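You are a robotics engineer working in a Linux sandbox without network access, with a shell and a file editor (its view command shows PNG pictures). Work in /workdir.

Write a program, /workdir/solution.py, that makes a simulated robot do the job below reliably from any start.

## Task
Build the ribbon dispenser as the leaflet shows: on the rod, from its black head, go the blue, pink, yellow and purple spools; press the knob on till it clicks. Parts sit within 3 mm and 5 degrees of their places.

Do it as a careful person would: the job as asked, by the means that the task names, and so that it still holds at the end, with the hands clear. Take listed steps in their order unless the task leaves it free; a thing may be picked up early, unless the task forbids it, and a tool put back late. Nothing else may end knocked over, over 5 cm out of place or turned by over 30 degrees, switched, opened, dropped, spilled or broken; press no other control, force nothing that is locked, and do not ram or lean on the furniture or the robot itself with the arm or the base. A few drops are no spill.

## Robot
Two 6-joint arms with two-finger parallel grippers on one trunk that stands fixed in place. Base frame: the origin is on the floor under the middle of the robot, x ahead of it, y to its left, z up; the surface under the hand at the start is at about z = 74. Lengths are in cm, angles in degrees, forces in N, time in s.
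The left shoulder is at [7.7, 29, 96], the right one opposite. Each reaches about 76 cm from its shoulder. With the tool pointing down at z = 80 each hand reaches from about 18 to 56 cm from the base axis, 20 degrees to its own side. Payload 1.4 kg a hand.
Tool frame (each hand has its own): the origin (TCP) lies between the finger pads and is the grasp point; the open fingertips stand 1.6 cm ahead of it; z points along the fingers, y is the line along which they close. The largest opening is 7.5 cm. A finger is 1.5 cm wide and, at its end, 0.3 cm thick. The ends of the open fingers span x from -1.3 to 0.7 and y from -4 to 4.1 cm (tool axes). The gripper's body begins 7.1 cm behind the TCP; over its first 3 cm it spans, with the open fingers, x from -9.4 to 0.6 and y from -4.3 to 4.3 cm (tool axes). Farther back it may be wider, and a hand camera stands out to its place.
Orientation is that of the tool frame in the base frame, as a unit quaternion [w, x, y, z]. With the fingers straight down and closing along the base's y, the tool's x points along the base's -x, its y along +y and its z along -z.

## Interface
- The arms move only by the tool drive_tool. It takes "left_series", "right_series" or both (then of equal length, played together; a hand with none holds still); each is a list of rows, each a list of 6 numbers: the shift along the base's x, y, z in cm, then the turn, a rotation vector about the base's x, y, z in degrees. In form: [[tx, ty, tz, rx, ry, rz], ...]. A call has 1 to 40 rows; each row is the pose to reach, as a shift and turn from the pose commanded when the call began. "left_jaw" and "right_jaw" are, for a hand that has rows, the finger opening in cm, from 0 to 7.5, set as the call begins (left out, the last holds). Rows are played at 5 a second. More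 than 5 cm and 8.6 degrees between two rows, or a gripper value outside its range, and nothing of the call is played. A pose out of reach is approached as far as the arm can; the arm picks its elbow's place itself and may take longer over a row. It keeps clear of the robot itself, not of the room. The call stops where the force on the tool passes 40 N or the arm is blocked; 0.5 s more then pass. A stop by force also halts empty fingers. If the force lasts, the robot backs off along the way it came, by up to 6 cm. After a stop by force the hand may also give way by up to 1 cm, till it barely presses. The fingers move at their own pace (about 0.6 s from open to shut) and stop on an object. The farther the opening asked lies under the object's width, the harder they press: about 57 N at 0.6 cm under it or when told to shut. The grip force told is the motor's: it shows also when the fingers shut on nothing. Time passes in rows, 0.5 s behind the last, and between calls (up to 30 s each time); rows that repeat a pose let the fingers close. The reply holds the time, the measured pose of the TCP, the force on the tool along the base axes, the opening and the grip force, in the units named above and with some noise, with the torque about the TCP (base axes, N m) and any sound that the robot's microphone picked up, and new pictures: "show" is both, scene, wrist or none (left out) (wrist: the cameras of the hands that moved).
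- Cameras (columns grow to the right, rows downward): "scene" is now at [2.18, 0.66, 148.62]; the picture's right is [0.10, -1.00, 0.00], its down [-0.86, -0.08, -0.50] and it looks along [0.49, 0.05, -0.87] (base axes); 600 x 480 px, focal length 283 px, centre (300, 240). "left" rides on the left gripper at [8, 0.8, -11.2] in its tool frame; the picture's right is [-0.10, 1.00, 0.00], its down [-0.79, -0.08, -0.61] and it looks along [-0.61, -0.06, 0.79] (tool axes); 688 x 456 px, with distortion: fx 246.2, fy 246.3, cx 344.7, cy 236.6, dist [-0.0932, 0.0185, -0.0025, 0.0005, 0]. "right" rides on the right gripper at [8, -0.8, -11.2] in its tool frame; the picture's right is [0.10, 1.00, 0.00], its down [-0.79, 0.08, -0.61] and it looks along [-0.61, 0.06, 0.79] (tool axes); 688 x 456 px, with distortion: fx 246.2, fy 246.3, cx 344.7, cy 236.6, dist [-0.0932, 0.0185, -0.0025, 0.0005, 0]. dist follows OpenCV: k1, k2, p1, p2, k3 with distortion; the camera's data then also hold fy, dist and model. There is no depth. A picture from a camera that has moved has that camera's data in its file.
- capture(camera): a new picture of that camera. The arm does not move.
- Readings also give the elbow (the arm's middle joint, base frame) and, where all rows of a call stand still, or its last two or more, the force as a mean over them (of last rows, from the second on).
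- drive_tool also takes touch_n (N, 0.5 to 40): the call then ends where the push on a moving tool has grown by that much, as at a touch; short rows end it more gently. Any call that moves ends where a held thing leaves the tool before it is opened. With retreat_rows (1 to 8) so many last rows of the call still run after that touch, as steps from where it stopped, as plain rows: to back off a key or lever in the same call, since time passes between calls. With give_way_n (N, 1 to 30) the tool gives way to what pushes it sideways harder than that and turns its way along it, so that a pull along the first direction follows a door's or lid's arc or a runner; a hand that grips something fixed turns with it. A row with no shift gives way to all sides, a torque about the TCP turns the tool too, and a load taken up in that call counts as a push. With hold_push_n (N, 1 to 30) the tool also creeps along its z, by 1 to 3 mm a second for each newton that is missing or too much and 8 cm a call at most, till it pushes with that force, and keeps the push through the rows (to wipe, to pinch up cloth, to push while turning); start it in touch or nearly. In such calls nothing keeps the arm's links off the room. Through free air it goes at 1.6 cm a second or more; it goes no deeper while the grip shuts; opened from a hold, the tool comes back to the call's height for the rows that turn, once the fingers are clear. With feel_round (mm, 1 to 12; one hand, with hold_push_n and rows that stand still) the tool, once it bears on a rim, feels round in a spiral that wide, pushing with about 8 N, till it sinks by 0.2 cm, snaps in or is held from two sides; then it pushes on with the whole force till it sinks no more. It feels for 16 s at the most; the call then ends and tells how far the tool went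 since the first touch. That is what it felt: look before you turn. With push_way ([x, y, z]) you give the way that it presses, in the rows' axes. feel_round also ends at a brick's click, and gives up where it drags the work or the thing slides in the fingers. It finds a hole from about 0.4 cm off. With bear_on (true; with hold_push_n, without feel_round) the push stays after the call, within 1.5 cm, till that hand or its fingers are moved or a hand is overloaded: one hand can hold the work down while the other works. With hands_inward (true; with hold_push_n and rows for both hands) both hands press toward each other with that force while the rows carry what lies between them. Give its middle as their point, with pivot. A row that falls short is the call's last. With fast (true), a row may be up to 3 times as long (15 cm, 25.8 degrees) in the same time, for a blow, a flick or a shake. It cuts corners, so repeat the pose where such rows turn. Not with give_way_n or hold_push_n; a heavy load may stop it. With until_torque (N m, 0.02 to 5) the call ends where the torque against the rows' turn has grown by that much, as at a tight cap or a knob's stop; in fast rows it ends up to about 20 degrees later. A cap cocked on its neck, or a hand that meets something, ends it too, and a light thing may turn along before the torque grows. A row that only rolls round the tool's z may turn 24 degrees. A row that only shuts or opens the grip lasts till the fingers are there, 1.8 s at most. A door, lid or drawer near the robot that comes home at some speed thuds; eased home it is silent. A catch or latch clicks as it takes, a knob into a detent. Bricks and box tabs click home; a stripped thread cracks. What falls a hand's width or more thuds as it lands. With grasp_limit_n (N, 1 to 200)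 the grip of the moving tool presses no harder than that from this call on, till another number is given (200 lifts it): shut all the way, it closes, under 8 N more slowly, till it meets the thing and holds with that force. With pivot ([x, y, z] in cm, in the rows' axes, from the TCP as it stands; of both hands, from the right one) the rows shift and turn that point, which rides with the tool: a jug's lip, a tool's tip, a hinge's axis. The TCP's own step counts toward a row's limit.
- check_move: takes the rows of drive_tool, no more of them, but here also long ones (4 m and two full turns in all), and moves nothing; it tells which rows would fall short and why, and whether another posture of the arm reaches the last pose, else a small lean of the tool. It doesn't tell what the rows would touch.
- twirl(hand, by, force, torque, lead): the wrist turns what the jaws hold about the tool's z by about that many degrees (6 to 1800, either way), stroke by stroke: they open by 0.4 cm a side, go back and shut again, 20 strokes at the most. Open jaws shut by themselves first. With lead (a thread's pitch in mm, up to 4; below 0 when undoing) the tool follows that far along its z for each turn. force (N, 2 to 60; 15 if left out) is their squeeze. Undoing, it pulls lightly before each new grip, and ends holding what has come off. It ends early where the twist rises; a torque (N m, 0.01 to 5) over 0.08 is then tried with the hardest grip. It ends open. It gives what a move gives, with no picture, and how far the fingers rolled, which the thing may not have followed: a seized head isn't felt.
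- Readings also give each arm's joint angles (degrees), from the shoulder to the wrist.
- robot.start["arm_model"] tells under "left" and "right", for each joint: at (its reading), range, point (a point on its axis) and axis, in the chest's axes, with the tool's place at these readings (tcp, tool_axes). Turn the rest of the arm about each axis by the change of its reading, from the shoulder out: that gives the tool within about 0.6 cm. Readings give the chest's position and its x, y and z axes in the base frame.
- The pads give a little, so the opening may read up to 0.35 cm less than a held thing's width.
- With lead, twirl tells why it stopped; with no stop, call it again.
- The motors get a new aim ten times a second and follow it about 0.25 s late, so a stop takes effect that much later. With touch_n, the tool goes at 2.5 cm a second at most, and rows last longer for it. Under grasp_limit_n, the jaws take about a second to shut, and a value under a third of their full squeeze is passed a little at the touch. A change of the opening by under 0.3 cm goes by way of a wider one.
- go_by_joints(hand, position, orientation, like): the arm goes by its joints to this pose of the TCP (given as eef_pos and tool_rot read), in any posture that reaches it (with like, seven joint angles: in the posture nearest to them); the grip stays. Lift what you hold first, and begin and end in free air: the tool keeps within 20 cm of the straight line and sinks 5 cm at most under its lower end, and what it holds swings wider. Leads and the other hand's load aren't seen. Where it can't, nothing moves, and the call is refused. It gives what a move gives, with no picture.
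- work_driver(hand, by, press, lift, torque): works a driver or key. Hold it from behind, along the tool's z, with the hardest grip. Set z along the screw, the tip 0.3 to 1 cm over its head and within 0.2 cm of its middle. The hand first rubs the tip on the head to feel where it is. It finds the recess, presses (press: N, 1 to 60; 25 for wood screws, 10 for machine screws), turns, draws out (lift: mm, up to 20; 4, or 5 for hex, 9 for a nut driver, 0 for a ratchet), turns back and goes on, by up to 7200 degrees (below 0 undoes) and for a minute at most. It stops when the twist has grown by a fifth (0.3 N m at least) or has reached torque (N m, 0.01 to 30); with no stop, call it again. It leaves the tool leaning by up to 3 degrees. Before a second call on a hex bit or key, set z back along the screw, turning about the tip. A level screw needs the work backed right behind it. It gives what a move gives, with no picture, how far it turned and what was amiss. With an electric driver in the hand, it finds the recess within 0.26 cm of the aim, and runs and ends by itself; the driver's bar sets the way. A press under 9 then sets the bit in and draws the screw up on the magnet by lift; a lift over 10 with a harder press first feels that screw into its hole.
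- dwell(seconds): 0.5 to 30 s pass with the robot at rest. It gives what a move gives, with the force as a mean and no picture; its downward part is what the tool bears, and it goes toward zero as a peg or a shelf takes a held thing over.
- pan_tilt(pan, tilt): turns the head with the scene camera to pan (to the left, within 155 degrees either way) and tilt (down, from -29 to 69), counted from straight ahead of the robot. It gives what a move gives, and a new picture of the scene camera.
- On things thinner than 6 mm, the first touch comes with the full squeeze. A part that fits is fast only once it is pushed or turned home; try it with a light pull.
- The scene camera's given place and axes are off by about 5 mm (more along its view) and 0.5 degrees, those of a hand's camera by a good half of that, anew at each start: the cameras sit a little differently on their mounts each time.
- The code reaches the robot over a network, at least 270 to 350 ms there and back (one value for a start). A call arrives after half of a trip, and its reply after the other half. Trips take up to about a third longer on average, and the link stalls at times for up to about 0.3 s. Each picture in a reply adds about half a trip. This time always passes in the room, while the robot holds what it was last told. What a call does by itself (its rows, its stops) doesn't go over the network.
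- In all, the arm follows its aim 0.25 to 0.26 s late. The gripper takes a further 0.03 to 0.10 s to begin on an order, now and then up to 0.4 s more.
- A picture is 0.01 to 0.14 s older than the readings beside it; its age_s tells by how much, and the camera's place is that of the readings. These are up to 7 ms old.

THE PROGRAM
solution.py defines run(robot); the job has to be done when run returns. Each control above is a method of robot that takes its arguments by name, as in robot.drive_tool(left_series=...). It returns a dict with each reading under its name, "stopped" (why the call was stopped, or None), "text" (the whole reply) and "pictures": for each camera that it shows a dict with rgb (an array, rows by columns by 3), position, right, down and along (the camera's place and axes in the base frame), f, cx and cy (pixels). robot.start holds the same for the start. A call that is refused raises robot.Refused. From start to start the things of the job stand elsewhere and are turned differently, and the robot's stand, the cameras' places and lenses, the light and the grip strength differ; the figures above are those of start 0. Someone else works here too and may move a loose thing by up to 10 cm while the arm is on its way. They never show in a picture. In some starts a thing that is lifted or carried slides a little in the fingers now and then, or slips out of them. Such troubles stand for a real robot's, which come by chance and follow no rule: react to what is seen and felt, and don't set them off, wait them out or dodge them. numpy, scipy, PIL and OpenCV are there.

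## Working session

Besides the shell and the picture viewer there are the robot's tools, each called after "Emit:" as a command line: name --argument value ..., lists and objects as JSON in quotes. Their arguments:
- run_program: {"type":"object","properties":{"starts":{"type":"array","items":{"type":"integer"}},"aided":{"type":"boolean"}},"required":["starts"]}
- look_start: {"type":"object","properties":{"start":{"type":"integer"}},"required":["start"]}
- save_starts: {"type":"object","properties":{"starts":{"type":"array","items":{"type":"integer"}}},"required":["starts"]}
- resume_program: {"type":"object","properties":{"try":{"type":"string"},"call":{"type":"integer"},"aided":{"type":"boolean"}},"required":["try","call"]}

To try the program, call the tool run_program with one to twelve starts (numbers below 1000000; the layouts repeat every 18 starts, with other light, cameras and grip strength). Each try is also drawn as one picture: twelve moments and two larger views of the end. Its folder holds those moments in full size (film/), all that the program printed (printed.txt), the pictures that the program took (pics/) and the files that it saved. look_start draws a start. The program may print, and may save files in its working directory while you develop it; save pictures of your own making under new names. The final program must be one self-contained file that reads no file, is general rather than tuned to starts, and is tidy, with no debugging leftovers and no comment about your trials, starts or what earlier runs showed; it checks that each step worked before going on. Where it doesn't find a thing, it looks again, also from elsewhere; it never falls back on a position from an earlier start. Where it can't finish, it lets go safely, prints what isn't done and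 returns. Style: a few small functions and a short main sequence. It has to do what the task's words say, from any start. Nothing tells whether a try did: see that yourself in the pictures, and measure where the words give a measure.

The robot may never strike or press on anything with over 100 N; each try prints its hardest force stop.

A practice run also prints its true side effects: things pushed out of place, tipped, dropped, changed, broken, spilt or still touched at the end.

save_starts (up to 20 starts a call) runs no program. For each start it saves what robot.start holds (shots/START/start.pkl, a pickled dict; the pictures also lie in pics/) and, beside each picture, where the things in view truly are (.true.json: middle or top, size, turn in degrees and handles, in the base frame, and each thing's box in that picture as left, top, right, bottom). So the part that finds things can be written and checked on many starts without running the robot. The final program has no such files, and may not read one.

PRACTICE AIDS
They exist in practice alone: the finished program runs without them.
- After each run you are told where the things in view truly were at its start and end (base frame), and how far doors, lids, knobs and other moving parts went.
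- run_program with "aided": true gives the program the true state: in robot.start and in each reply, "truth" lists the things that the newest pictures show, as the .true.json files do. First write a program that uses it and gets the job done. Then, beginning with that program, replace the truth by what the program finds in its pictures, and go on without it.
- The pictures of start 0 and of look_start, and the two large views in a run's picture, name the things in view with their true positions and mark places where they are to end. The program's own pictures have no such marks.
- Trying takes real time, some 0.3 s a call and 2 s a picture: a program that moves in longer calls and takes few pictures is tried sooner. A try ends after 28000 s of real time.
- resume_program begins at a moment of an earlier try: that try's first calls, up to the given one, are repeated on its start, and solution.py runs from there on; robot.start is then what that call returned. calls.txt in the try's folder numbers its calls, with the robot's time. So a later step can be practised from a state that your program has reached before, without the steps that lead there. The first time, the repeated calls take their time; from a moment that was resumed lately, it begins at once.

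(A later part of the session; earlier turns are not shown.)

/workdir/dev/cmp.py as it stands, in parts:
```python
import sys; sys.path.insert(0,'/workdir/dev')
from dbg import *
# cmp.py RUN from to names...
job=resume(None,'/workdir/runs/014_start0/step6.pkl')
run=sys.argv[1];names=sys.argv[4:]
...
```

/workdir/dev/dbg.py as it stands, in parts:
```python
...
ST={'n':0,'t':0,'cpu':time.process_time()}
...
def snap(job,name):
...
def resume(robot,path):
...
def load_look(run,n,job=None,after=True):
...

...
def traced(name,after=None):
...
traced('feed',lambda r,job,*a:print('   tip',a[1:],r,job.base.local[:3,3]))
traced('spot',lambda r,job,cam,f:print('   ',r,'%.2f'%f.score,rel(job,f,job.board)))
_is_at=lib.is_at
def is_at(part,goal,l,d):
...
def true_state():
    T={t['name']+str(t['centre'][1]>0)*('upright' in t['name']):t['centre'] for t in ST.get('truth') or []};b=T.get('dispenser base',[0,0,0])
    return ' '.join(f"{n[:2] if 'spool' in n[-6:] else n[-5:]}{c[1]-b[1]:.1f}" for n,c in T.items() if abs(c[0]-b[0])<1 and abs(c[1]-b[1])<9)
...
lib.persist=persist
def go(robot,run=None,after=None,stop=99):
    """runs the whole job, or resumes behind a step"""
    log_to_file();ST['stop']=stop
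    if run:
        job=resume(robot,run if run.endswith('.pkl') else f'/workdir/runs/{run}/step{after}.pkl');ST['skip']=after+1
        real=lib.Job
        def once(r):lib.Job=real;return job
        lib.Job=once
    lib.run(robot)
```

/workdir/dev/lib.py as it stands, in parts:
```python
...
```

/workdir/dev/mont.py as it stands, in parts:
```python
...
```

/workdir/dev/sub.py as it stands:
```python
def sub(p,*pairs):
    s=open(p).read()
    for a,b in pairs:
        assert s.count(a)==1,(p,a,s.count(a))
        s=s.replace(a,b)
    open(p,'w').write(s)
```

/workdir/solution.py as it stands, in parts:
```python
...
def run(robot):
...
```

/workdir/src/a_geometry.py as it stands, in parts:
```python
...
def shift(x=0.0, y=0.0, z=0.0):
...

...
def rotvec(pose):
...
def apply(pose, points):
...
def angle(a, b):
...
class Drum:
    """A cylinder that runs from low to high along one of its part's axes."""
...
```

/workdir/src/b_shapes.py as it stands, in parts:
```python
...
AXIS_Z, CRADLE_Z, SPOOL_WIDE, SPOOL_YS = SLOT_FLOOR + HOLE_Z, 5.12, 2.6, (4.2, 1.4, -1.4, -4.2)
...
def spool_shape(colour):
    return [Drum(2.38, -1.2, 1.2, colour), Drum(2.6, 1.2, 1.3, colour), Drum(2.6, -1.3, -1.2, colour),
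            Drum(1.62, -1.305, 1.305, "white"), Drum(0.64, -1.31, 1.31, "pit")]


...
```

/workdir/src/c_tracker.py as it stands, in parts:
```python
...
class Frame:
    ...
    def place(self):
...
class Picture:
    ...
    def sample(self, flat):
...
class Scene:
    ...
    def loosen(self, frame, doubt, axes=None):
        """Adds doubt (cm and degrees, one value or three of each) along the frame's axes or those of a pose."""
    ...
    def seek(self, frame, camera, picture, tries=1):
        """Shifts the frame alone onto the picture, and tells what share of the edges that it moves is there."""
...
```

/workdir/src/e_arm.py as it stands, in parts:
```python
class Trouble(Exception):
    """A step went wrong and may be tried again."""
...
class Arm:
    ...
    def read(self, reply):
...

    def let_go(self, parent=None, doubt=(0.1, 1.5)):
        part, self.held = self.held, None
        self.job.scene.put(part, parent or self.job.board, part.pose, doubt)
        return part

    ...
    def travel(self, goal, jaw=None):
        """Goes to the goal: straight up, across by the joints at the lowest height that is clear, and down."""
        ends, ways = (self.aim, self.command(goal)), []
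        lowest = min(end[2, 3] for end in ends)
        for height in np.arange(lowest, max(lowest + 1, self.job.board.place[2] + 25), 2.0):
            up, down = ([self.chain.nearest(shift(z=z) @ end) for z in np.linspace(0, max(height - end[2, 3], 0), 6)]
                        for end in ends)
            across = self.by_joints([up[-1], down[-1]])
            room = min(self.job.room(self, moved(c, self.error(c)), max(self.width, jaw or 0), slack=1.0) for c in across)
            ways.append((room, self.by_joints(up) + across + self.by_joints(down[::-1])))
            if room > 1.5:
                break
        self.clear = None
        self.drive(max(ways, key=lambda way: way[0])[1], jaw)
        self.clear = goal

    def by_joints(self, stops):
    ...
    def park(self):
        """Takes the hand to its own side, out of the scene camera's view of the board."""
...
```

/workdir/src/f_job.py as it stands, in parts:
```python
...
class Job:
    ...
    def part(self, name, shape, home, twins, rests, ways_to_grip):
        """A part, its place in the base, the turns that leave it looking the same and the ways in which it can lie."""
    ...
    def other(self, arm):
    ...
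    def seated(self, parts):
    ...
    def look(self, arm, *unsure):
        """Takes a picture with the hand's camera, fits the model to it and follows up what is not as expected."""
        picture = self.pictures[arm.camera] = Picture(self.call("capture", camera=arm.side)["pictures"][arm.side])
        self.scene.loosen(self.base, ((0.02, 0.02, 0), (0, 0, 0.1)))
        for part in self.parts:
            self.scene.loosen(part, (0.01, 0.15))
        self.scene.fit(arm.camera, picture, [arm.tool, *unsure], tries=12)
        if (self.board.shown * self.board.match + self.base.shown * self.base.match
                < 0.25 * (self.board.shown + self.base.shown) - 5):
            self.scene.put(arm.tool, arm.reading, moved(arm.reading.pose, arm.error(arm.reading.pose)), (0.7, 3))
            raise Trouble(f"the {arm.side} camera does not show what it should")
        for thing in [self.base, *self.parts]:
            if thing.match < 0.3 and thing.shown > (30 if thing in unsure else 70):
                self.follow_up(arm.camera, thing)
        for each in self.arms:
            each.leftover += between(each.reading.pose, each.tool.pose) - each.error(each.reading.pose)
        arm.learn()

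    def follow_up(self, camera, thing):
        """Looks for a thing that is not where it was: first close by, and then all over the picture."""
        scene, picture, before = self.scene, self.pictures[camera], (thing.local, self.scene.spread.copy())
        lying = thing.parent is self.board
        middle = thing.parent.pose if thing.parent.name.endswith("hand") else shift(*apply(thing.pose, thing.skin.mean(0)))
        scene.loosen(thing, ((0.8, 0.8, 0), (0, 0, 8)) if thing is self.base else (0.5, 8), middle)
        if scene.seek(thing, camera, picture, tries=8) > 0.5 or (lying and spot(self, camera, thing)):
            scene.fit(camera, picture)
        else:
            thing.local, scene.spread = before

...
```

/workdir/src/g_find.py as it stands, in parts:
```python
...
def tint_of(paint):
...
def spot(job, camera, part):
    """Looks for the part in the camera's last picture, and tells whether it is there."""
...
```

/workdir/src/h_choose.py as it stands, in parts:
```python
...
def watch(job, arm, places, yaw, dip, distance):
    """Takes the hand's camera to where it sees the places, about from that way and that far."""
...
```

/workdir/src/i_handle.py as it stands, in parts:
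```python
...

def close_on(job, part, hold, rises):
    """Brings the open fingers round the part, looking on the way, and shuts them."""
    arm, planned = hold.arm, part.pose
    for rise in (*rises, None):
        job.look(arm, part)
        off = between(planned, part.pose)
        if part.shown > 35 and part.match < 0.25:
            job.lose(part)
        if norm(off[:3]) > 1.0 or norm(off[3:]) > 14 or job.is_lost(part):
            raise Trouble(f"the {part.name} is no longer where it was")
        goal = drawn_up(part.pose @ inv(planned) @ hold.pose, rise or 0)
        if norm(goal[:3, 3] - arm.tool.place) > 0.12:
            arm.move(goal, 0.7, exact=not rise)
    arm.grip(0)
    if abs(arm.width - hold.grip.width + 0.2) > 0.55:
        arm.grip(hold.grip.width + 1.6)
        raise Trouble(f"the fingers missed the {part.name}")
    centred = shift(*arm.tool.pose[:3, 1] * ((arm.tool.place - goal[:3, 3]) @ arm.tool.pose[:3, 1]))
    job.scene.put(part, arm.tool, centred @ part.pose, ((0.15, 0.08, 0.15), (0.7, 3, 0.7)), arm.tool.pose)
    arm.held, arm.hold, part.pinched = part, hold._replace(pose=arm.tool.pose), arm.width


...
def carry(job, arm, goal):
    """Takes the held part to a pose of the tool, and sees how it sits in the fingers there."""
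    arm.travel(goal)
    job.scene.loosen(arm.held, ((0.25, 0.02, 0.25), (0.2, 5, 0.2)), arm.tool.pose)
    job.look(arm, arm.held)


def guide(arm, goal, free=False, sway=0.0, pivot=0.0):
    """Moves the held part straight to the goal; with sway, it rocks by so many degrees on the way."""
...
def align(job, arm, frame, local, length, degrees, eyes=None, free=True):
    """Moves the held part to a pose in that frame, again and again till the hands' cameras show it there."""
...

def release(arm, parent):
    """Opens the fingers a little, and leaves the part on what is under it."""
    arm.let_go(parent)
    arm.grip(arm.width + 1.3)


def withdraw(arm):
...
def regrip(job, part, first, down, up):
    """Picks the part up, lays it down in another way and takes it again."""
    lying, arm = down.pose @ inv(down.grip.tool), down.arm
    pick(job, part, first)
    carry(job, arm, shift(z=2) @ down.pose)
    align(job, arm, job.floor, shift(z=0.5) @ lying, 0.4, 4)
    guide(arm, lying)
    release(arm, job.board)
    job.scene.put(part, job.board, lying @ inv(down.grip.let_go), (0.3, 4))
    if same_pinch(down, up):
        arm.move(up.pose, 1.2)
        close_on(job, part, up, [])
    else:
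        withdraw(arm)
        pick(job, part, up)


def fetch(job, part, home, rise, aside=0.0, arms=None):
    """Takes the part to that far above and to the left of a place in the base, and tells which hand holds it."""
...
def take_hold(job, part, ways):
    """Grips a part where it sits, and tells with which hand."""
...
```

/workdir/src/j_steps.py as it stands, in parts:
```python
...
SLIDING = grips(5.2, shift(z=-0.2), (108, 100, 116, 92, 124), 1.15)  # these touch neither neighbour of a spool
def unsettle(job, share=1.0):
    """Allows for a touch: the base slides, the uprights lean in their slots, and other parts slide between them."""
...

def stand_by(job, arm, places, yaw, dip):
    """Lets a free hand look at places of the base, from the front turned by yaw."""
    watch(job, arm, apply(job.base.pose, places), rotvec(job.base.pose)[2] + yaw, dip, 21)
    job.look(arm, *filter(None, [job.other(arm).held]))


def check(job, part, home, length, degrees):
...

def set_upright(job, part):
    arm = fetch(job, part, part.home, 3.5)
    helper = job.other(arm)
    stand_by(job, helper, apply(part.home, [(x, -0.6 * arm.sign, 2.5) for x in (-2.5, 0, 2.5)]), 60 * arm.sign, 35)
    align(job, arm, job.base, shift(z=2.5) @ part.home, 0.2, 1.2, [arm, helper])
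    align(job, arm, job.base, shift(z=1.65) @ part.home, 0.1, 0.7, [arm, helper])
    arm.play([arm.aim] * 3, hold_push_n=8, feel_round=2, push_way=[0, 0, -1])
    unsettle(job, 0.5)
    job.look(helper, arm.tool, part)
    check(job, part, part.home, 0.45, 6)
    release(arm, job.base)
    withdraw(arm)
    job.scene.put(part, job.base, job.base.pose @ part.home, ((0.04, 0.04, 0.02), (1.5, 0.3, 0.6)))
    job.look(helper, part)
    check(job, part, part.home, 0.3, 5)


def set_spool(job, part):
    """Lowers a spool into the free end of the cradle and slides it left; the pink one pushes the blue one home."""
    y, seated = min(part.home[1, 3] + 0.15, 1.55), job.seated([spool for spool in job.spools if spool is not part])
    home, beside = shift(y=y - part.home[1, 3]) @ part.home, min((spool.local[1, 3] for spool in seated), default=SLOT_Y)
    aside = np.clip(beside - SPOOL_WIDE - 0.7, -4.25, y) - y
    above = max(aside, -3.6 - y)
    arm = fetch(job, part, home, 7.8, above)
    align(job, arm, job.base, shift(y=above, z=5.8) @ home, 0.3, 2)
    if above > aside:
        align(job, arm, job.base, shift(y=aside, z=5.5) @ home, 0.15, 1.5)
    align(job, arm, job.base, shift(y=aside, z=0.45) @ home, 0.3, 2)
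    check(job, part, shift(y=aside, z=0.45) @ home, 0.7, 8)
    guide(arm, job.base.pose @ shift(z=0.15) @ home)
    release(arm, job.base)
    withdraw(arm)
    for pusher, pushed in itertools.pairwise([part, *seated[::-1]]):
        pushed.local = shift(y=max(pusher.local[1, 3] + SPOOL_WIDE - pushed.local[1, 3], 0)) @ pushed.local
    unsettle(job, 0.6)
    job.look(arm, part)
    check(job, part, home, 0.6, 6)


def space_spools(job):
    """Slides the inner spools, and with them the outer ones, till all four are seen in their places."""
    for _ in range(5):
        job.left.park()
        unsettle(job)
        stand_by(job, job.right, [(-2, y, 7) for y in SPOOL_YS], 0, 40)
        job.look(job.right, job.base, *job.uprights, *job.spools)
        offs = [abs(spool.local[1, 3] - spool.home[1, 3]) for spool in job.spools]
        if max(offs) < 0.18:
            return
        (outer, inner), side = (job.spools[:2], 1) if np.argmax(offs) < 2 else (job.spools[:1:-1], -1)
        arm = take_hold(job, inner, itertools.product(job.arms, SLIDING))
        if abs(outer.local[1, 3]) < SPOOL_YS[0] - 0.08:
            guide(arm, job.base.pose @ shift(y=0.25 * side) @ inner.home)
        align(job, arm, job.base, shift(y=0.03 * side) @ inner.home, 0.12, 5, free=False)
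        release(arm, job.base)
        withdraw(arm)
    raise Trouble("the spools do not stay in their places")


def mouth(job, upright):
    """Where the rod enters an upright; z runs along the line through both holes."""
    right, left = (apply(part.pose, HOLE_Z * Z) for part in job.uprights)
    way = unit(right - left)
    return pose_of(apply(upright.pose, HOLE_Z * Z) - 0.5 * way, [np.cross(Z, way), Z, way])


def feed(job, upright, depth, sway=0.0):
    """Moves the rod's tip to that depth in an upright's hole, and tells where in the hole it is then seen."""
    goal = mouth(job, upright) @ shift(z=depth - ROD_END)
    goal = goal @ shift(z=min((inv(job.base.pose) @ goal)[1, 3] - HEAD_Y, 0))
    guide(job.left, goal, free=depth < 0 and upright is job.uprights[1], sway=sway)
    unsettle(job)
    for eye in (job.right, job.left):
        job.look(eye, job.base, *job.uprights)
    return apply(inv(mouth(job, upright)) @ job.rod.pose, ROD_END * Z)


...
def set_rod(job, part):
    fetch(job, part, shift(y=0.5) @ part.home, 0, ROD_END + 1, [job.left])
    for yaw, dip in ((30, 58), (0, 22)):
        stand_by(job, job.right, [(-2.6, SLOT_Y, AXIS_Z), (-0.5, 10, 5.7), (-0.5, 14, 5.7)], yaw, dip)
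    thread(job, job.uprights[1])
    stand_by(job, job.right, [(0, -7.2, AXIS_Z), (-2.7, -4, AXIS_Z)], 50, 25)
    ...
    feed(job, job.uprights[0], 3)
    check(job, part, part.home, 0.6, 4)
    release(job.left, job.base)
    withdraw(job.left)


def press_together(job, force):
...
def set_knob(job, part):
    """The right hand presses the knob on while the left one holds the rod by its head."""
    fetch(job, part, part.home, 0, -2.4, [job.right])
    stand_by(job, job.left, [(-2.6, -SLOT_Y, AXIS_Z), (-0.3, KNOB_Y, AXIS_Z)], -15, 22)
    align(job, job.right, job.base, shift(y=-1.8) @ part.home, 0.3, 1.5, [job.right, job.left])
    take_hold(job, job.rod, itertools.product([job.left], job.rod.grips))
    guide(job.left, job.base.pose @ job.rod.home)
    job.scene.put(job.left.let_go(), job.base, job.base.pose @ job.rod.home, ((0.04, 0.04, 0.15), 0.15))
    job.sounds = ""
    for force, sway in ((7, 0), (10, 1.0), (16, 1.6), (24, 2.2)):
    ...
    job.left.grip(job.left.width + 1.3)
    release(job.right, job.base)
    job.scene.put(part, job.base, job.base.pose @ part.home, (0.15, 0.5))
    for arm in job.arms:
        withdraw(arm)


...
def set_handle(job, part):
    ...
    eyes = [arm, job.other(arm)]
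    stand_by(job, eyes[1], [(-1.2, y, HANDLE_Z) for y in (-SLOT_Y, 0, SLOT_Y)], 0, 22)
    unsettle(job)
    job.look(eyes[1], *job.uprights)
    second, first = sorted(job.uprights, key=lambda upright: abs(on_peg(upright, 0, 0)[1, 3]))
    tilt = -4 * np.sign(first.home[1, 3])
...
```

View /workdir/v.png

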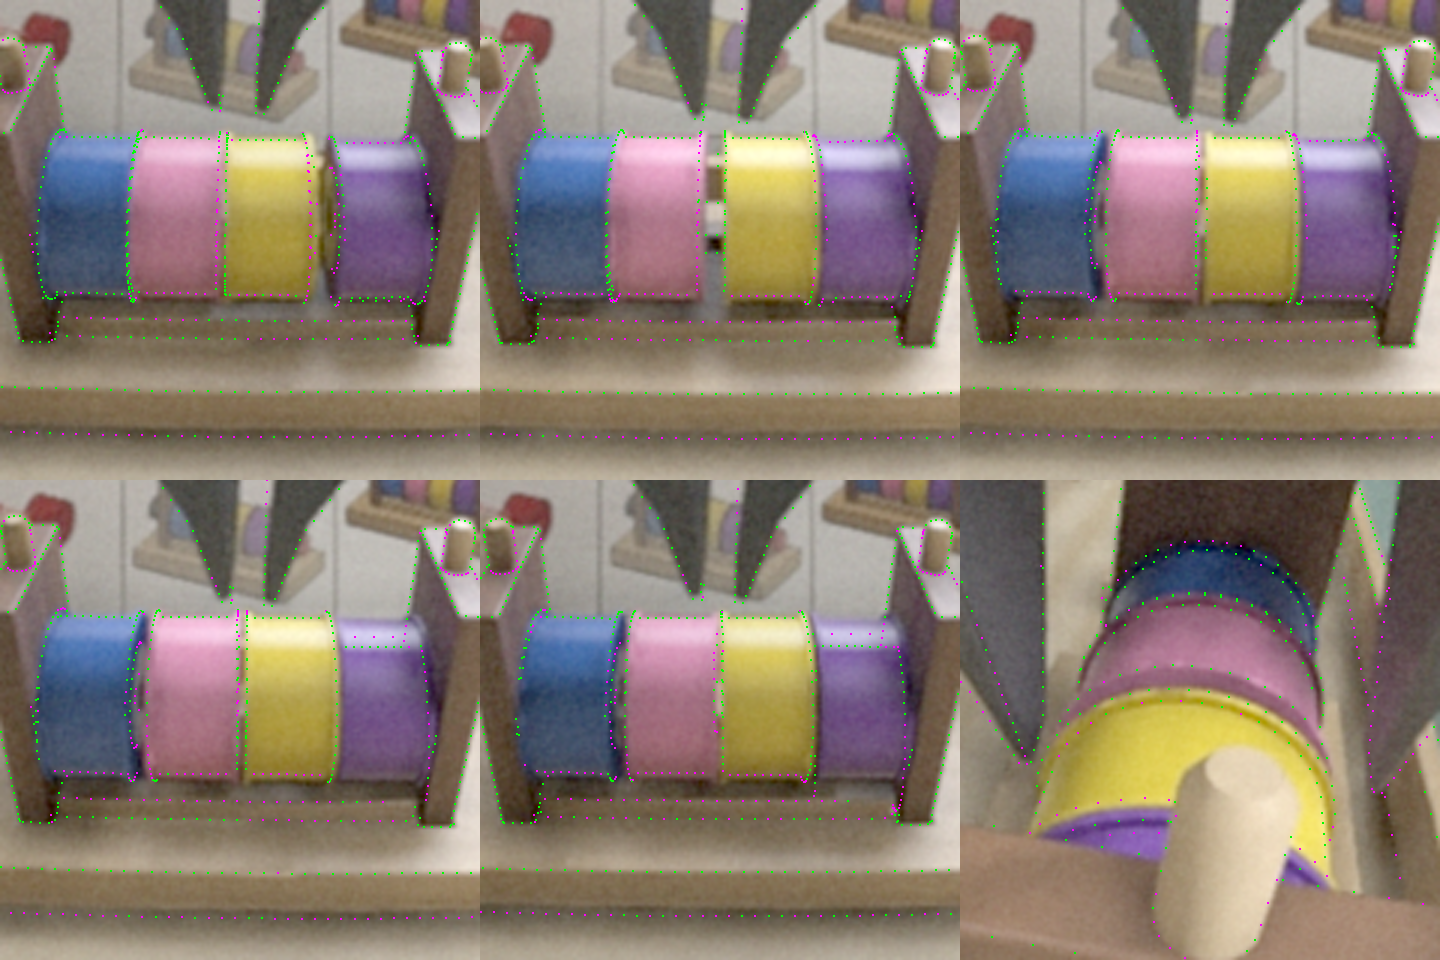

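```bash
cd /workdir && cat > /tmp/pr.py <<'E'
import sys; sys.path.insert(0,'/workdir/dev')
from dbg import *
job=resume(None,'/workdir/runs/014_start0/step6.pkl');ims=[]
def profile(job,camera,r=2.5):
    eye=apply(inv(job.base.pose),camera.place);ys=np.arange(-6.5,6.5,.02)
    ph=np.arctan2(eye[2]-CRADLE_Z,eye[0])+np.linspace(-.3,.7,24)[:,None]
    seen=apply(inv(camera.pose)@job.base.pose,np.stack(np.broadcast_arrays(r*np.cos(ph),ys,CRADLE_Z+r*np.sin(ph)),-1))
    return ys,job.pictures[camera].sample(seen[...,:2]/seen[...,2:])
for n in (221,237,250,266,284,303):
    job,arm,pic,u,truth=load_look('022_start0',n,job)
    ys,im=profile(job,arm.camera);c=im.mean(0)
    T={t['name']:t['centre'] for t in truth};ty=[T[k+' ribbon spool'][1]-T['dispenser base'][1] for k in COLOURS]
    out=[];out2=[]
    for s in job.spools:
        own=np.median(c[abs(ys-s.home[1,3])<.5],0)
        far=norm((np.log(c+5)-np.log(own+5))@TINT,axis=1)
        like=np.exp(-(far/.2)**2)*(abs(ys-s.home[1,3])<2.2)
        out.append([like@ys/like.sum(),like.sum()*.02])
        rise=np.gradient(np.tanh(far/.4));sc=np.roll(rise,-65)-np.roll(rise,65)
        out2.append(ys[(sc*(abs(ys-s.home[1,3])<.9)).argmax()])
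    print(n,ty,(np.array(out)[:,0]-ty).round(2),np.array(out)[:,1].round(2),(np.array(out2)-ty).round(2))
    v=np.repeat(np.vstack([im,np.tile(c,(8,1,1))]),3,0)
    for y in ty:
        for e in (-1.3,1.3):v[-10:,np.searchsorted(ys,y+e)]=(255,255,255)
    ims.append(v)
cv2.imwrite('v.png',cv2.resize(np.vstack(ims[:4])[:,::-1,::-1].astype('uint8'),None,fx=2,fy=1))
E
python /tmp/pr.py
```

```text
221 [4.3, 1.7, -1.0, -4.2] [0.11 0.06 0.05 0.16] [2.22 2.35 2.2  2.02] [ 0.28  0.08 -0.12 -0.06]
237 [4.3, 1.7, -1.5, -4.2] [ 0.12 -0.01 -0.01  0.15] [2.26 2.36 2.24 1.96] [ 0.24  0.04 -0.14 -0.1 ]
250 [4.3, 1.3, -1.5, -4.2] [-0.02 -0.02  0.01  0.16] [2.39 2.33 2.25 2.  ] [-0.   -0.02  0.14 -0.08]
266 [4.3, 1.3, -1.5, -4.2] [-0.01 -0.05 -0.01  0.16] [2.38 2.38 2.25 1.97] [-0.04 -0.04  0.1  -0.1 ]
284 [4.3, 1.3, -1.4, -4.2] [-0.06  0.01 -0.01  0.17] [2.37 2.39 2.19 1.97] [-0.02  0.04 -0.16 -0.06]
303 [4.3, 1.3, -1.4, -4.2] [-0.01  0.03 -0.02  0.19] [2.38 2.36 2.27 2.01] [-0.02  0.02 -0.12 -0.04]
```

View /workdir/v.png

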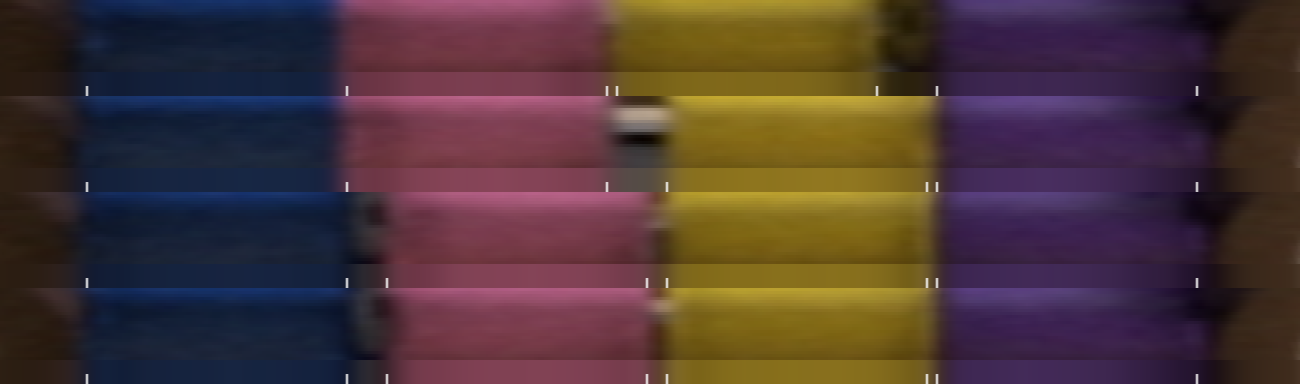

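```bash
cd /workdir && cat > /tmp/pr.py <<'E'
import sys; sys.path.insert(0,'/workdir/dev')
from dbg import *
job=resume(None,'/workdir/runs/014_start0/step6.pkl')
def band(job,camera,ys,g,r):
    eye=apply(inv(job.base.pose),camera.place)
    ph=np.arctan2(eye[2]-CRADLE_Z,eye[0])+np.linspace(-.3,.7,24)[:,None]
    seen=apply(inv(camera.pose)@job.base.pose,np.stack(np.broadcast_arrays(r*np.cos(ph),ys,CRADLE_Z+r*np.sin(ph)),-1))
    return (job.pictures[camera].sample(seen[...,:2]/seen[...,2:])**g).mean(0)
for n in (221,237,250,266,284,303):
    job,arm,pic,u,truth=load_look('022_start0',n,job)
    T={t['name']:t['centre'] for t in truth};ty=[T[k+' ribbon spool'][1]-T['dispenser base'][1] for k in COLOURS]
    res=[]
    for g in (1,2.2):
      out=[];out2=[]
      for y in SPOOL_YS:
        way=np.linspace(0,2.8,141);c=band(job,arm.camera,y-np.sign(y)*way,g,2.55)
        a=(c@inv([c[:25].mean(0),c[-25:].mean(0),np.ones(3)]))[:,0]
        out.append(y-np.sign(y)*(np.mean(a>.5)*2.8-1.3))
      res.append((np.array(out)-ty).round(2))
    print(n,ty,*res,apply(inv(job.base.pose),arm.camera.place).round(0))
E
python /tmp/pr.py
```

```text
221 [4.3, 1.7, -1.0, -4.2] [0.07 0.03 0.05 0.03] [ 0.01  0.05  0.03 -0.09] [-18.   0.  21.]
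237 [4.3, 1.7, -1.5, -4.2] [ 0.07 -0.01  0.01 -0.01] [ 0.03  0.03 -0.01 -0.09] [-18.  -0.  20.]
250 [4.3, 1.3, -1.5, -4.2] [-0.03 -0.03  0.03  0.01] [ 0.05  0.03 -0.01 -0.05] [-18.  -0.  20.]
266 [4.3, 1.3, -1.5, -4.2] [-0.07 -0.05  0.03 -0.01] [ 0.01 -0.01  0.01 -0.07] [-18.  -0.  21.]
284 [4.3, 1.3, -1.4, -4.2] [-0.05 -0.03 -0.01  0.01] [ 0.03 -0.01  0.01 -0.09] [-18.   0.  21.]
303 [4.3, 1.3, -1.4, -4.2] [-0.05  0.01 -0.01  0.03] [ 0.05  0.07 -0.05 -0.05] [-18.  -0.  21.]
```

```bash
cd /workdir && python - <<'E'
import sys;sys.path.insert(0,'dev')
from sub import sub
sub('src/b_shapes.py',("[Drum(2.38, -1.2, 1.2, colour), Drum(2.6, 1.2, 1.3, colour), Drum(2.6, -1.3, -1.2, colour),","[Drum(2.38, -1.28, 1.28, colour), Drum(2.6, 1.28, 1.3, colour), Drum(2.6, -1.3, -1.28, colour),"))
sub('src/f_job.py',('''        for part in self.parts:
            self.scene.loosen(part, (0.01, 0.15))
''','''        for part in self.parts:
            self.scene.loosen(part, (0.01, 0.15) if part.parent is self.board else (0.005, 0.05))
'''),
('''            if thing.match < 0.3 and thing.shown > (30 if thing in unsure else 70):''','''            if thing.match < (0.15 if thing.parent is self.base else 0.3) and thing.shown > (30 if thing in unsure else 70):'''))
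s=open('src/j_steps.py').read()
a=s.index("def space_spools");b=s.index("def mouth")
s=s[:a]+'''def gauge(job, camera, spool):
    """Where along the cradle a spool sits, from where its colour ends toward the middle."""
    y, eye = spool.home[1, 3], apply(inv(job.base.pose), camera.place)
    phases = np.arctan2(eye[2] - CRADLE_Z, eye[0]) + np.linspace(-0.3, 0.7, 24)[:, None]
    band = 2.55 * np.cos(phases), y - np.sign(y) * np.linspace(0, 2.8, 140), CRADLE_Z + 2.55 * np.sin(phases)
    seen = apply(inv(camera.pose) @ job.base.pose, np.stack(np.broadcast_arrays(*band), -1))
    colours = job.pictures[camera].sample(seen[..., :2] / seen[..., 2:]).mean(0)
    own, neighbour = colours[:25].mean(0), colours[-25:].mean(0)
    if angle((np.log(own + 2) @ TINT)[1:], tint_of(spool.shape[0].paint)[1:]) > 35:
        raise Trouble(f"the {spool.name} is not seen in its place")
    share = (colours ** 1.4 @ np.linalg.pinv([own ** 1.4, neighbour ** 1.4, np.ones(3)]))[:, 0]
    return y - np.sign(y) * (2.8 * np.mean(share > 0.5) - SPOOL_WIDE / 2)


def space_spools(job):
    """Slides the inner spools, and with them the outer ones, till all four are seen in their places."""
    for _ in range(4):
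        job.left.park()
        unsettle(job)
        stand_by(job, job.right, [(-2, y, 7) for y in SPOOL_YS], 0, 40)
        ys = np.array([gauge(job, job.right.camera, spool) for spool in job.spools])
        for spool, y in zip(job.spools, ys):
            seat(job, spool, y)
        offs = (ys - SPOOL_YS) * np.sign(SPOOL_YS)
        offs[[0, 3]] = np.minimum(offs[[0, 3]], 0)
        if max(abs(offs)) < 0.18:
            return
        outer, inner, side = (0, 1, 1) if abs(offs).argmax() < 2 else (3, 2, -1)
        spool = job.spools[inner]
        arm = take_hold(job, spool, itertools.product(job.arms, SLIDING))
        if offs[outer] < -0.1:
            guide(arm, job.base.pose @ shift(y=0.25 * side) @ spool.home)
        align(job, arm, job.base, shift(y=0.03 * side) @ spool.home, 0.12, 5, free=False)
        release(arm, job.base)
        seat(job, spool)
        withdraw(arm)
    raise Trouble("the spools do not stay in their places")


'''+s[b:]
open('src/j_steps.py','w').write(s)
sub('src/j_steps.py',('''def stand_by(''','''def seat(job, part, y=None):
    """Notes that the part sits where the other parts hold it: in its place, or slid along to that y."""
    slid = shift() if y is None else shift(y=y - part.home[1, 3])
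    job.scene.put(part, job.base, job.base.pose @ slid @ part.home, (0.03, 0.3))


def stand_by('''),
('''    job.look(arm, *filter(None, [job.other(arm).held]))''','''    job.look(arm, job.base, *filter(None, [job.other(arm).held]))'''),
('''    job.scene.put(part, job.base, job.base.pose @ part.home, ((0.04, 0.04, 0.02), (1.5, 0.3, 0.6)))
''','''    seat(job, part)
    unsettle(job, 0.6)
'''),
('''    check(job, part, home, 0.6, 6)
''','''    check(job, part, home, 0.7, 7)
    seat(job, part, part.local[1, 3])
'''),
('''    release(job.left, job.base)
    withdraw(job.left)
''','''    release(job.left, job.base)
    seat(job, part, part.local[1, 3])
    withdraw(job.left)
'''),
('''    job.scene.put(job.left.let_go(), job.base, job.base.pose @ job.rod.home, ((0.04, 0.04, 0.15), 0.15))
''','''    seat(job, job.left.let_go())
'''),
('''    job.scene.put(part, job.base, job.base.pose @ part.home, (0.15, 0.5))
''','''    seat(job, part)
'''))
sub('dev/dbg.py',("traced('spot',","_gauge=lib.gauge\ndef gauge(job,cam,s):\n    y=_gauge(job,cam,s);ST['g']=ST.get('g',[])[-3:]+[round(float(y),2)]\n    if s is job.spools[3]:print('GAUGE',ST['g'],true_state())\n    return y\nlib.gauge=gauge\ntraced('spot',"))
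E
```

```text
(no output)
```

Emit:
resume_program --try "014_start0" --call 218 --aided true

```text
start 0: the program ran to its end; ended at 1317 s after 200 calls; force stops 0; side effects: none; picture: runs/023_start0/film.png
truly, at the start (base frame, cm): dispenser upright middle [45.0, 16.5, 80.0], turned -90.0 degrees; dispenser upright middle [45.0, 22.5, 80.0], turned -90.0 degrees; blue ribbon spool middle [46.0, -25.0, 75.9], turned -90.0 degrees; pink ribbon spool middle [37.5, -16.0, 75.9], turned -90.0 degrees; yellow ribbon spool middle [46.0, -16.0, 75.9], turned -90.0 degrees; purple ribbon spool middle [37.5, -25.0, 75.9], turned -90.0 degrees; steel spool rod middle [35.7, 23.1, 76.6], turned 0.0 degrees; dispenser handle middle [35.5, 2.0, 75.2], turned -90.0 degrees; red rod knob middle [35.5, -10.0, 75.5], turned -90.0 degrees; ribbon project board middle [41.5, 0.0, 75.5], turned -90.0 degrees; dispenser base middle [45.0, 0.0, 76.1], turned -90.0 degrees; dispenser leaflet middle [65.4, -4.3, 87.3], turned -89.0 degrees; red napkin middle [36.4, -49.5, 75.7], its own corners [[42.9, -39.8, 74.5], [38.7, -46.4, 74.0], [28.7, -59.0, 74.1], [40.9, -48.3, 77.8]], 28% lying open; folded cream t-shirt middle [57.3, -49.3, 77.1], turned -89.0 degrees; folded cream t-shirt middle [56.6, -48.8, 75.0], turned -91.0 degrees
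truly, at the end (base frame, cm): dispenser upright middle [47.1, -5.6, 80.6], turned -101.0 degrees; dispenser upright middle [31.5, 25.5, 76.9], turned -93.0 degrees; blue ribbon spool middle [30.3, 23.4, 76.6], turned -3.0 degrees; pink ribbon spool middle [29.7, 20.4, 76.6], turned -179.0 degrees; yellow ribbon spool middle [29.1, 17.6, 76.6], turned 0.0 degrees; purple ribbon spool middle [28.5, 14.9, 76.6], turned -4.0 degrees; steel spool rod middle [29.6, 20.0, 76.5], turned -12.0 degrees; dispenser handle middle [38.0, 2.9, 75.2], turned -94.0 degrees; red rod knob middle [37.2, -9.0, 75.5], turned -94.0 degrees; red napkin middle [36.4, -49.5, 75.7], its own corners [[42.9, -39.8, 74.5], [38.7, -46.4, 74.0], [28.7, -59.0, 74.1], [40.9, -48.3, 77.8]], 28% lying open; folded cream t-shirt middle [57.3, -49.3, 77.1], turned -89.0 degrees; folded cream t-shirt middle [56.6, -48.8, 75.0], turned -91.0 degrees
```

```bash
cd /workdir; dev/lg 023_start0 | grep -nE '^[a-zA-Z_]+:|STEP|GAUGE|tip|heard|FOLLOW|stop' | cut -c1-140 | head -40
```

```text
5:GAUGE [4.34, 1.72, -.96, -4.22] False-6.2 tTrue6.3 bl4.3 pi1.7 ye-1.0 pu-4.2 base.0
25:GAUGE [4.34, 1.72, -1.52, -4.24] False-6.2 tTrue6.2 bl4.3 pi1.7 ye-1.6 pu-4.2 base.0
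41:GAUGE [4.3, 1.5, -1.5, -4.24] False-6.2 tTrue6.2 bl4.3 pi1.5 ye-1.6 pu-4.2 base.0
42:STEP 7 space_spools True call 249 t760 cpu11 peg-6.22 peg6.37 bl4.30 pi1.50 ye-1.50 pu-4.24 | False-6.2 tTrue6.2 bl4.3 pi1.5 ye-1.6 pu-4.
63: tip (-.4,) [-.15 -.24 -.42] [3.45 -.02 -.01]
68: tip (-.4,) [-.16 -.25 -.43] [3.46 -.02 -.01]
73: tip (-.4,) [-.05 -.14 -.39] [3.45 -.01 -.01]
78: tip (.8, .0) [-.04 -.13 .67] [3.46 -.04 -.01]
84: tip (2.2, 1.6) [-.05 -.08 2.11] [3.46 -.02 -.01]
87: FOLLOW rod 28 .29 .56 [-.44 .24 .13 -18.46 .39 -6.62]
93: tip (-.4,) [-.86 -.79 -1.27] [3.6 -.08 -.01]
98: tip (-.4,) [-.57 -.27 -.19] [3.9 -.15 -.01]
102: FOLLOW upright 91 .11 .50 [-.31 .23 .4 5.64 4.21 -.99]
103: FOLLOW blue spool 78 .13 .67 [.5 -.37 .57 -5.53 .18 5.82]
105: tip (-.4,) [-.07 .04 .04] [4.07 .1 -.01]
110: tip (.8, .0) [.21 -.41 .2] [4.46 .11 -.01]
114: FOLLOW blue spool 80 .05 .55 [.19 .31 .21 1.66 -.21 -1.68]
116: tip (-.4,) [-.43 .16 .01] [4.47 .12 -.01]
121: tip (-.4,) [-.52 .32 -.03] [4.47 .15 -.01]
124: FOLLOW upright 41 .15 .15 [0 0 0 0 0 0]
126: FOLLOW upright 108 .13 .13 [0 0 0 0 0 0]
127: FOLLOW blue spool 81 .13 .58 [2 .47 -.53 4.69 -21.65 .08]
128: FOLLOW pink spool 42 .03 .48 [2.72 -.46 .75 -4.36 7.63 5.7]
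130: tip (-.4,) [1.31 .22 -.02] [4.45 .14 -.01]
136: tip (.8, 1.8) [1.23 .45 .73] [4.47 .08 -.01]
141: FOLLOW upright 100 .13 .13 [0 0 0 0 0 0]
142: FOLLOW yellow spool 81 .01 .01 [0 0 0 0 0 0]
144: tip (2.2, 1.6) [1.21 .39 2.36] [4.5 .12 -.01]
148: FOLLOW yellow spool 36 .01 .48 [.84 -1.45 -1.23 -12.03 3.17 -.62]
150: tip (3,) [1.16 .4 2.28] [4.51 .08 -.01]
152:set_rod: the rod is not in its place
161: FOLLOW rod 107 .04 .04 [0 0 0 0 0 0]
165: FOLLOW pink spool 102 .10 .10 [0 0 0 0 0 0]
166: FOLLOW purple spool 89 .03 .03 [0 0 0 0 0 0]
167: FOLLOW rod 117 .21 .21 [0 0 0 0 0 0]
171: FOLLOW upright 96 .09 .09 [0 0 0 0 0 0]
172: FOLLOW purple spool 82 .06 .06 [0 0 0 0 0 0]
173: FOLLOW rod 134 .15 .15 [0 0 0 0 0 0]
177: FOLLOW upright 86 .15 .15 [0 0 0 0 0 0]
178: FOLLOW purple spool 83 .07 .07 [0 0 0 0 0 0]
```

```bash
cd /workdir && dev/lg 023_start0 85 99| cut -c1-140;  dev/lg 023_start0 145 163| cut -c1-140; python dev/mont.py 2 0.5 $(ls runs/023_start0/o02{76,78,84}_r* runs/023_start0/o030[3-5]_r* 2>/dev/null)
```

```text
watch right 
 [279] r drive 23 t842 lag [-.01 0 .15 -.01 .06 -.26] w.52 [-1 0 2]
 FOLLOW rod 28 .29 .56 [-.44 .24 .13 -18.46 .39 -6.62]
 [280] look r [.12 -.05 .27 .38 .35 -.16] boar 145/.73 base 180/.49 base 180/.49 rod 28/.56
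feed upright 
 [281] l drive 29 t850 lag [-.81 .68 -.34 1.6 1.46 -.86] w2.27 [-1 2 0]
 [282] look r [-.01 0 -.01 .03 .07 -.01] boar 139/.74 base 183/.55 base 183/.55 upri 103/.45 upri 77/.53
 [283] look l [.25 -.02 .12 .04 -.46 .23] boar 115/.56 base 0/.00 base 0/.00 upri 0/.00 upri 89/.36
 tip (-.4,) [-.86 -.79 -1.27] [3.6 -.08 -.01]
feed upright 
 [284] l drive 12 t857 lag [-.18 -.13 -.09 .06 .59 .14] w2.27 [-1 1 -2]
 [285] look r [.01 0 -.01 .01 -.01 .05] boar 145/.75 base 176/.60 base 176/.60 upri 88/.57 upri 83/.27
 [286] look l [-.23 .17 -.1 .2 .51 -.03] boar 107/.58 base 0/.00 base 0/.00 upri 0/.00 upri 90/.30
 tip (-.4,) [-.57 -.27 -.19] [3.9 -.15 -.01]
feed upright 
feed upright 
 [310] l drive 11 t921 lag [.77 -.45 .14 -1.12 -1.18 1.09] w2.27 [1 0 -2]
 [311] look r [.01 -.01 0 .02 .01 .02] boar 160/.73 base 172/.63 base 172/.63 upri 94/.52 upri 47/.17
 FOLLOW yellow spool 36 .01 .48 [.84 -1.45 -1.23 -12.03 3.17 -.62]
 [312] look l [0 .05 -.02 -.05 .14 .07] boar 65/.69 base 43/.35 base 43/.35 upri 0/.00 upri 88/.22
 tip (3,) [1.16 .4 2.28] [4.51 .08 -.01]
 miss rod [-1.34 .46 -.5 -.24 .03 1.27]
set_rod: the rod is not in its place
recover 
 [313] l drive 34 t932 lag [.73 -.29 -.07 0 -1.01 1.43] w2.27 [0 0 -3]
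 [314] r grip 2 t933 lag [-.04 0 .03 -.18 .1 -.18] w1.53 [0 0 0]
 [315] r drive 2 t934 lag [-.06 .07 .15 .1 .34 -.01] w1.53 [0 0 1]
 [316] r drive 28 t940 lag [.17 .28 -.05 .23 -.46 -.18] w1.53 [1 0 1]
set_rod rod
pick rod 
 [317] l drive 14 t945 lag [.67 -.49 .28 -1.06 -.11 1.01] w2.27 [-2 0 0]
 FOLLOW rod 107 .04 .04 [0 0 0 0 0 0]
 [318] look l [-.13 .04 .4 -.24 -.87 -.01] boar 142/.33 base 18/.21 rod 107/.04
watch right 
```

View /workdir/v.png

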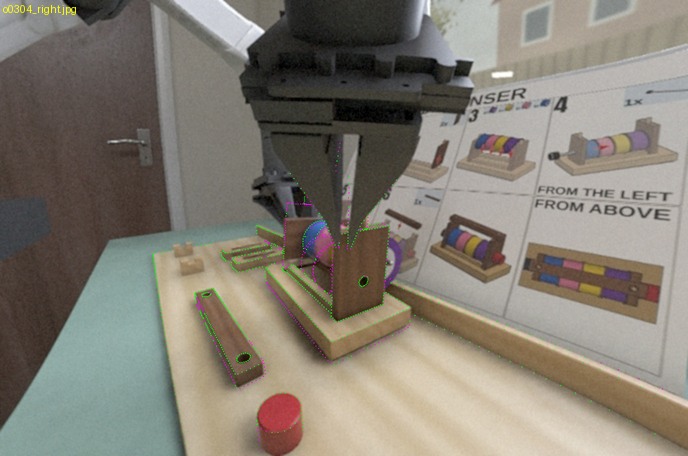

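```bash
cd /workdir && python - <<'E'
import sys;sys.path.insert(0,'dev')
from sub import sub
sub('src/f_job.py',('''        for part in self.parts:
            self.scene.loosen(part, (0.01, 0.15) if part.parent is self.board else (0.005, 0.05))
''','''        for part in self.parts:
            if part.parent is self.board:
                self.scene.loosen(part, (0.01, 0.15))
'''),
('''            if thing.match < (0.15 if thing.parent is self.base else 0.3) and thing.shown > (30 if thing in unsure else 70):
''','''            loose = thing.parent is self.board or (thing.parent is not self.base and thing in unsure)
            if loose and thing.match < 0.3 and thing.shown > (30 if thing in unsure else 70):
'''),
('''        if scene.seek(thing, camera, picture, tries=8) > 0.5 or (lying and spot(self, camera, thing)):''','''        needed = max(0.5, thing.match + 14 / thing.shown)
        if scene.seek(thing, camera, picture, tries=8) > needed or (lying and spot(self, camera, thing)):'''))
sub('src/e_arm.py',("        self.clear = goal\n","        self.clear, self.checks = goal, min(self.checks, 0.4)\n"),
('''    def let_go(self, parent=None, doubt=(0.1, 1.5)):
        part, self.held = self.held, None
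        self.job.scene.put(part, parent or self.job.board, part.pose, doubt)''','''    def let_go(self):
        part, self.held = self.held, None
        self.job.scene.put(part, self.job.board, part.pose, (0.1, 1.5))'''))
sub('src/i_handle.py',("def release(arm, parent):","def release(arm):"),("arm.let_go(parent)","arm.let_go()"),
("    release(arm, job.board)\n    job.scene","    release(arm)\n    job.scene"),("    release(arm, job.board)\n    withdraw","    release(arm)\n    withdraw"),
('''    job.look(arm, arm.held)
''','''    job.look(arm, arm.held)
    if is_missing(arm.held):
        raise Trouble(f"the {arm.held.name} is not seen in the fingers")
'''),
('''def close_on(''','''def is_missing(part):
    """Whether the last picture should show the part, and does not."""
    return part.shown > 35 and part.match < 0.22


def close_on('''),("if part.shown > 35 and part.match < 0.25:","if is_missing(part):"))
s=open('src/j_steps.py').read()
a=s.index("def stand_by");b=s.index("def set_upright")
s=s[:a]+'''def stand_by(job, arm, places, yaw, dip, *unsure):
    """Lets a free hand look at places of the base, from the front turned by yaw."""
    watch(job, arm, apply(job.base.pose, places), rotvec(job.base.pose)[2] + yaw, dip, 21)
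    job.look(arm, job.base, *unsure)


def check(job, part, home, length, degrees):
    if is_missing(part) or not is_at(part, job.base.pose @ home, length, degrees):
        raise Trouble(f"the {part.name} is not where it should be")


def leave(job, arm, eyes, home, length):
    """Lets go of the part, draws the hand away, and sees that the part has stayed in its place."""
    part = arm.held
    release(arm)
    withdraw(arm)
    job.scene.put(part, job.board, job.base.pose @ home, (0.12, 1.5))
    unsettle(job, 0.6)
    job.look(eyes, job.base, part)
    check(job, part, home, length, 6)
    seat(job, part, (inv(job.base.pose) @ part.pose)[1, 3] if part not in job.uprights else None)


'''+s[b:]
open('src/j_steps.py','w').write(s)
sub('src/j_steps.py',("60 * arm.sign, 35)","60 * arm.sign, 35, part)"),
('''    release(arm, job.base)
    withdraw(arm)
    seat(job, part)
    unsettle(job, 0.6)
    job.look(helper, part)
    check(job, part, part.home, 0.3, 5)
''','''    leave(job, arm, helper, part.home, 0.35)
'''),
('''    release(arm, job.base)
    withdraw(arm)
    for pusher, pushed in itertools.pairwise([part, *seated[::-1]]):
        pushed.local = shift(y=max(pusher.local[1, 3] + SPOOL_WIDE - pushed.local[1, 3], 0)) @ pushed.local
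    unsettle(job, 0.6)
    job.look(arm, part)
    check(job, part, home, 0.7, 7)
    seat(job, part, part.local[1, 3])
''','''    for count, pushed in enumerate(seated[::-1], 1):
        seat(job, pushed, max(pushed.local[1, 3], y + count * SPOOL_WIDE))
    leave(job, arm, arm, home, 0.7)
'''),
('''        release(arm, job.base)
        seat(job, spool)''','''        release(arm)
        seat(job, spool)'''),
('''    return apply(inv(mouth(job, upright)) @ job.rod.pose, ROD_END * Z)
''','''    tip = apply(inv(mouth(job, upright)) @ job.rod.pose, ROD_END * Z)
    if norm(tip[:2]) > 0.7:
        raise Trouble("the rod is out of line")
    return tip
'''),
('''(-0.5, 14, 5.7)], yaw, dip)
''','''(-0.5, 14, 5.7)], yaw, dip, part)
    align(job, job.left, job.base, shift(y=ROD_END + 0.6) @ part.home, 0.25, 0.8, job.arms)
    job.scene.put(part, job.left.tool, part.pose, (0.02, 0.1))
'''),
('''    check(job, part, part.home, 0.6, 4)
    release(job.left, job.base)
    seat(job, part, part.local[1, 3])
    withdraw(job.left)
''','''    check(job, part, part.home, 0.6, 4)
    release(job.left)
    seat(job, part)
    withdraw(job.left)
'''),
("(-0.3, KNOB_Y, AXIS_Z)], -15, 22)","(-0.3, KNOB_Y, AXIS_Z)], -15, 22, part, job.rod)"),
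("    release(job.right, job.base)\n","    release(job.right)\n"),
('''    stand_by(job, eyes[1], [(-1.2, y, HANDLE_Z) for y in (-SLOT_Y, 0, SLOT_Y)], 0, 22)
    unsettle(job)
    job.look(eyes[1], *job.uprights)
''','''    unsettle(job)
    stand_by(job, eyes[1], [(-1.2, y, HANDLE_Z) for y in (-SLOT_Y, 0, SLOT_Y)], 0, 22, part, *job.uprights)
'''),
('''    release(arm, job.base)
    withdraw(arm)
    job.look(eyes[1], part)
    check(job, part, part.home, 0.3, 3)
''','''    leave(job, *eyes, part.home, 0.45)
'''),
("[(-2, y, 7) for y in SPOOL_YS], 0, 40)","[(-2, y, 7) for y in SPOOL_YS], 0, 40, *job.uprights)"),
("    fetch(job, part, part.home, 0, -2.4, [job.right])\n","    fetch(job, part, part.home, 0, -2.4, [job.right])\n    unsettle(job)\n"))
sub('dev/dbg.py',("def go(robot,run=None,after=None,stop=99):","def go(robot,run=None,after=None,stop=99,troubles=4):"),
("    lib.run(robot)\n","""    _rec=lib.recover
    def rec(job,keep):
        ST['tr']=ST.get('tr',0)+1;snap(job,f"tr{ST['n']}.pkl")
        if ST['tr']>troubles and sys.exc_info()[0]:raise SystemExit
        _rec(job,keep)
    lib.recover=rec
    try:lib.run(robot)
    except SystemExit:print('GAVE UP')
"""))
E
cat > dev/go <<'E'
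#!/bin/bash
printf 'import sys; sys.path.insert(0,"/workdir/dev")\nimport dbg\ndef run(robot):\n    dbg.go(robot,%s)\n' "$1" > /workdir/solution.py
E
cat > dev/sm <<'E'
#!/bin/bash
for r in "$@"; do echo "== $r"; /workdir/dev/lg $r | grep -nE "^[a-zA-Z_ ]+:|STEP|GAUGE|heard|FOLLOW|stop|GAVE|built${X:+|$X}" | sed -E 's/False(-?[0-9])/R\1/g; s/tTrue/L/g; s/ base-?\.0//' | cut -c1-${W:-130}; done
E
chmod +x dev/go dev/sm; dev/go "'023_start0',7,troubles=1"
```

```text
(no output)
```

Emit:
resume_program --try "023_start0" --call 249 --aided true

```text
start 0: the program ran to its end; ended at 1200 s after 174 calls; force stops 0; side effects: rd handle is still touched; picture: runs/024_start0/film.png
truly, at the start (base frame, cm): dispenser upright middle [45.0, 16.5, 80.0], turned -90.0 degrees; dispenser upright middle [45.0, 22.5, 80.0], turned -90.0 degrees; blue ribbon spool middle [46.0, -25.0, 75.9], turned -90.0 degrees; pink ribbon spool middle [37.5, -16.0, 75.9], turned -90.0 degrees; yellow ribbon spool middle [46.0, -16.0, 75.9], turned -90.0 degrees; purple ribbon spool middle [37.5, -25.0, 75.9], turned -90.0 degrees; steel spool rod middle [35.7, 23.1, 76.6], turned 0.0 degrees; dispenser handle middle [35.5, 2.0, 75.2], turned -90.0 degrees; red rod knob middle [35.5, -10.0, 75.5], turned -90.0 degrees; ribbon project board middle [41.5, 0.0, 75.5], turned -90.0 degrees; dispenser base middle [45.0, 0.0, 76.1], turned -90.0 degrees; dispenser leaflet middle [65.4, -4.3, 87.3], turned -89.0 degrees; red napkin middle [36.4, -49.5, 75.7], its own corners [[42.9, -39.8, 74.5], [38.7, -46.4, 74.0], [28.7, -59.0, 74.1], [40.9, -48.3, 77.8]], 28% lying open; folded cream t-shirt middle [57.3, -49.3, 77.1], turned -89.0 degrees; folded cream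 t-shirt middle [56.6, -48.8, 75.0], turned -91.0 degrees
truly, at the end (base frame, cm): dispenser upright middle [45.0, -6.2, 80.6], turned -90.0 degrees; dispenser upright middle [45.0, 6.0, 80.6], turned -90.0 degrees; blue ribbon spool middle [45.0, 4.1, 79.7], turned 0.0 degrees; pink ribbon spool middle [45.0, 1.4, 79.7], turned 0.0 degrees; yellow ribbon spool middle [45.0, -1.5, 79.7], turned -180.0 degrees; purple ribbon spool middle [45.0, -4.2, 79.7], turned 0.0 degrees; steel spool rod middle [45.0, 0.3, 79.6], turned 0.0 degrees; dispenser handle middle [45.0, -0.1, 85.6], turned -90.0 degrees; red rod knob middle [45.0, -7.6, 79.6], turned 180.0 degrees; dispenser base middle [45.0, 0.0, 76.1], turned -90.0 degrees; ribbon project board middle [41.5, 0.0, 75.5], turned -90.0 degrees; dispenser leaflet middle [65.4, -4.3, 87.3], turned -89.0 degrees
```

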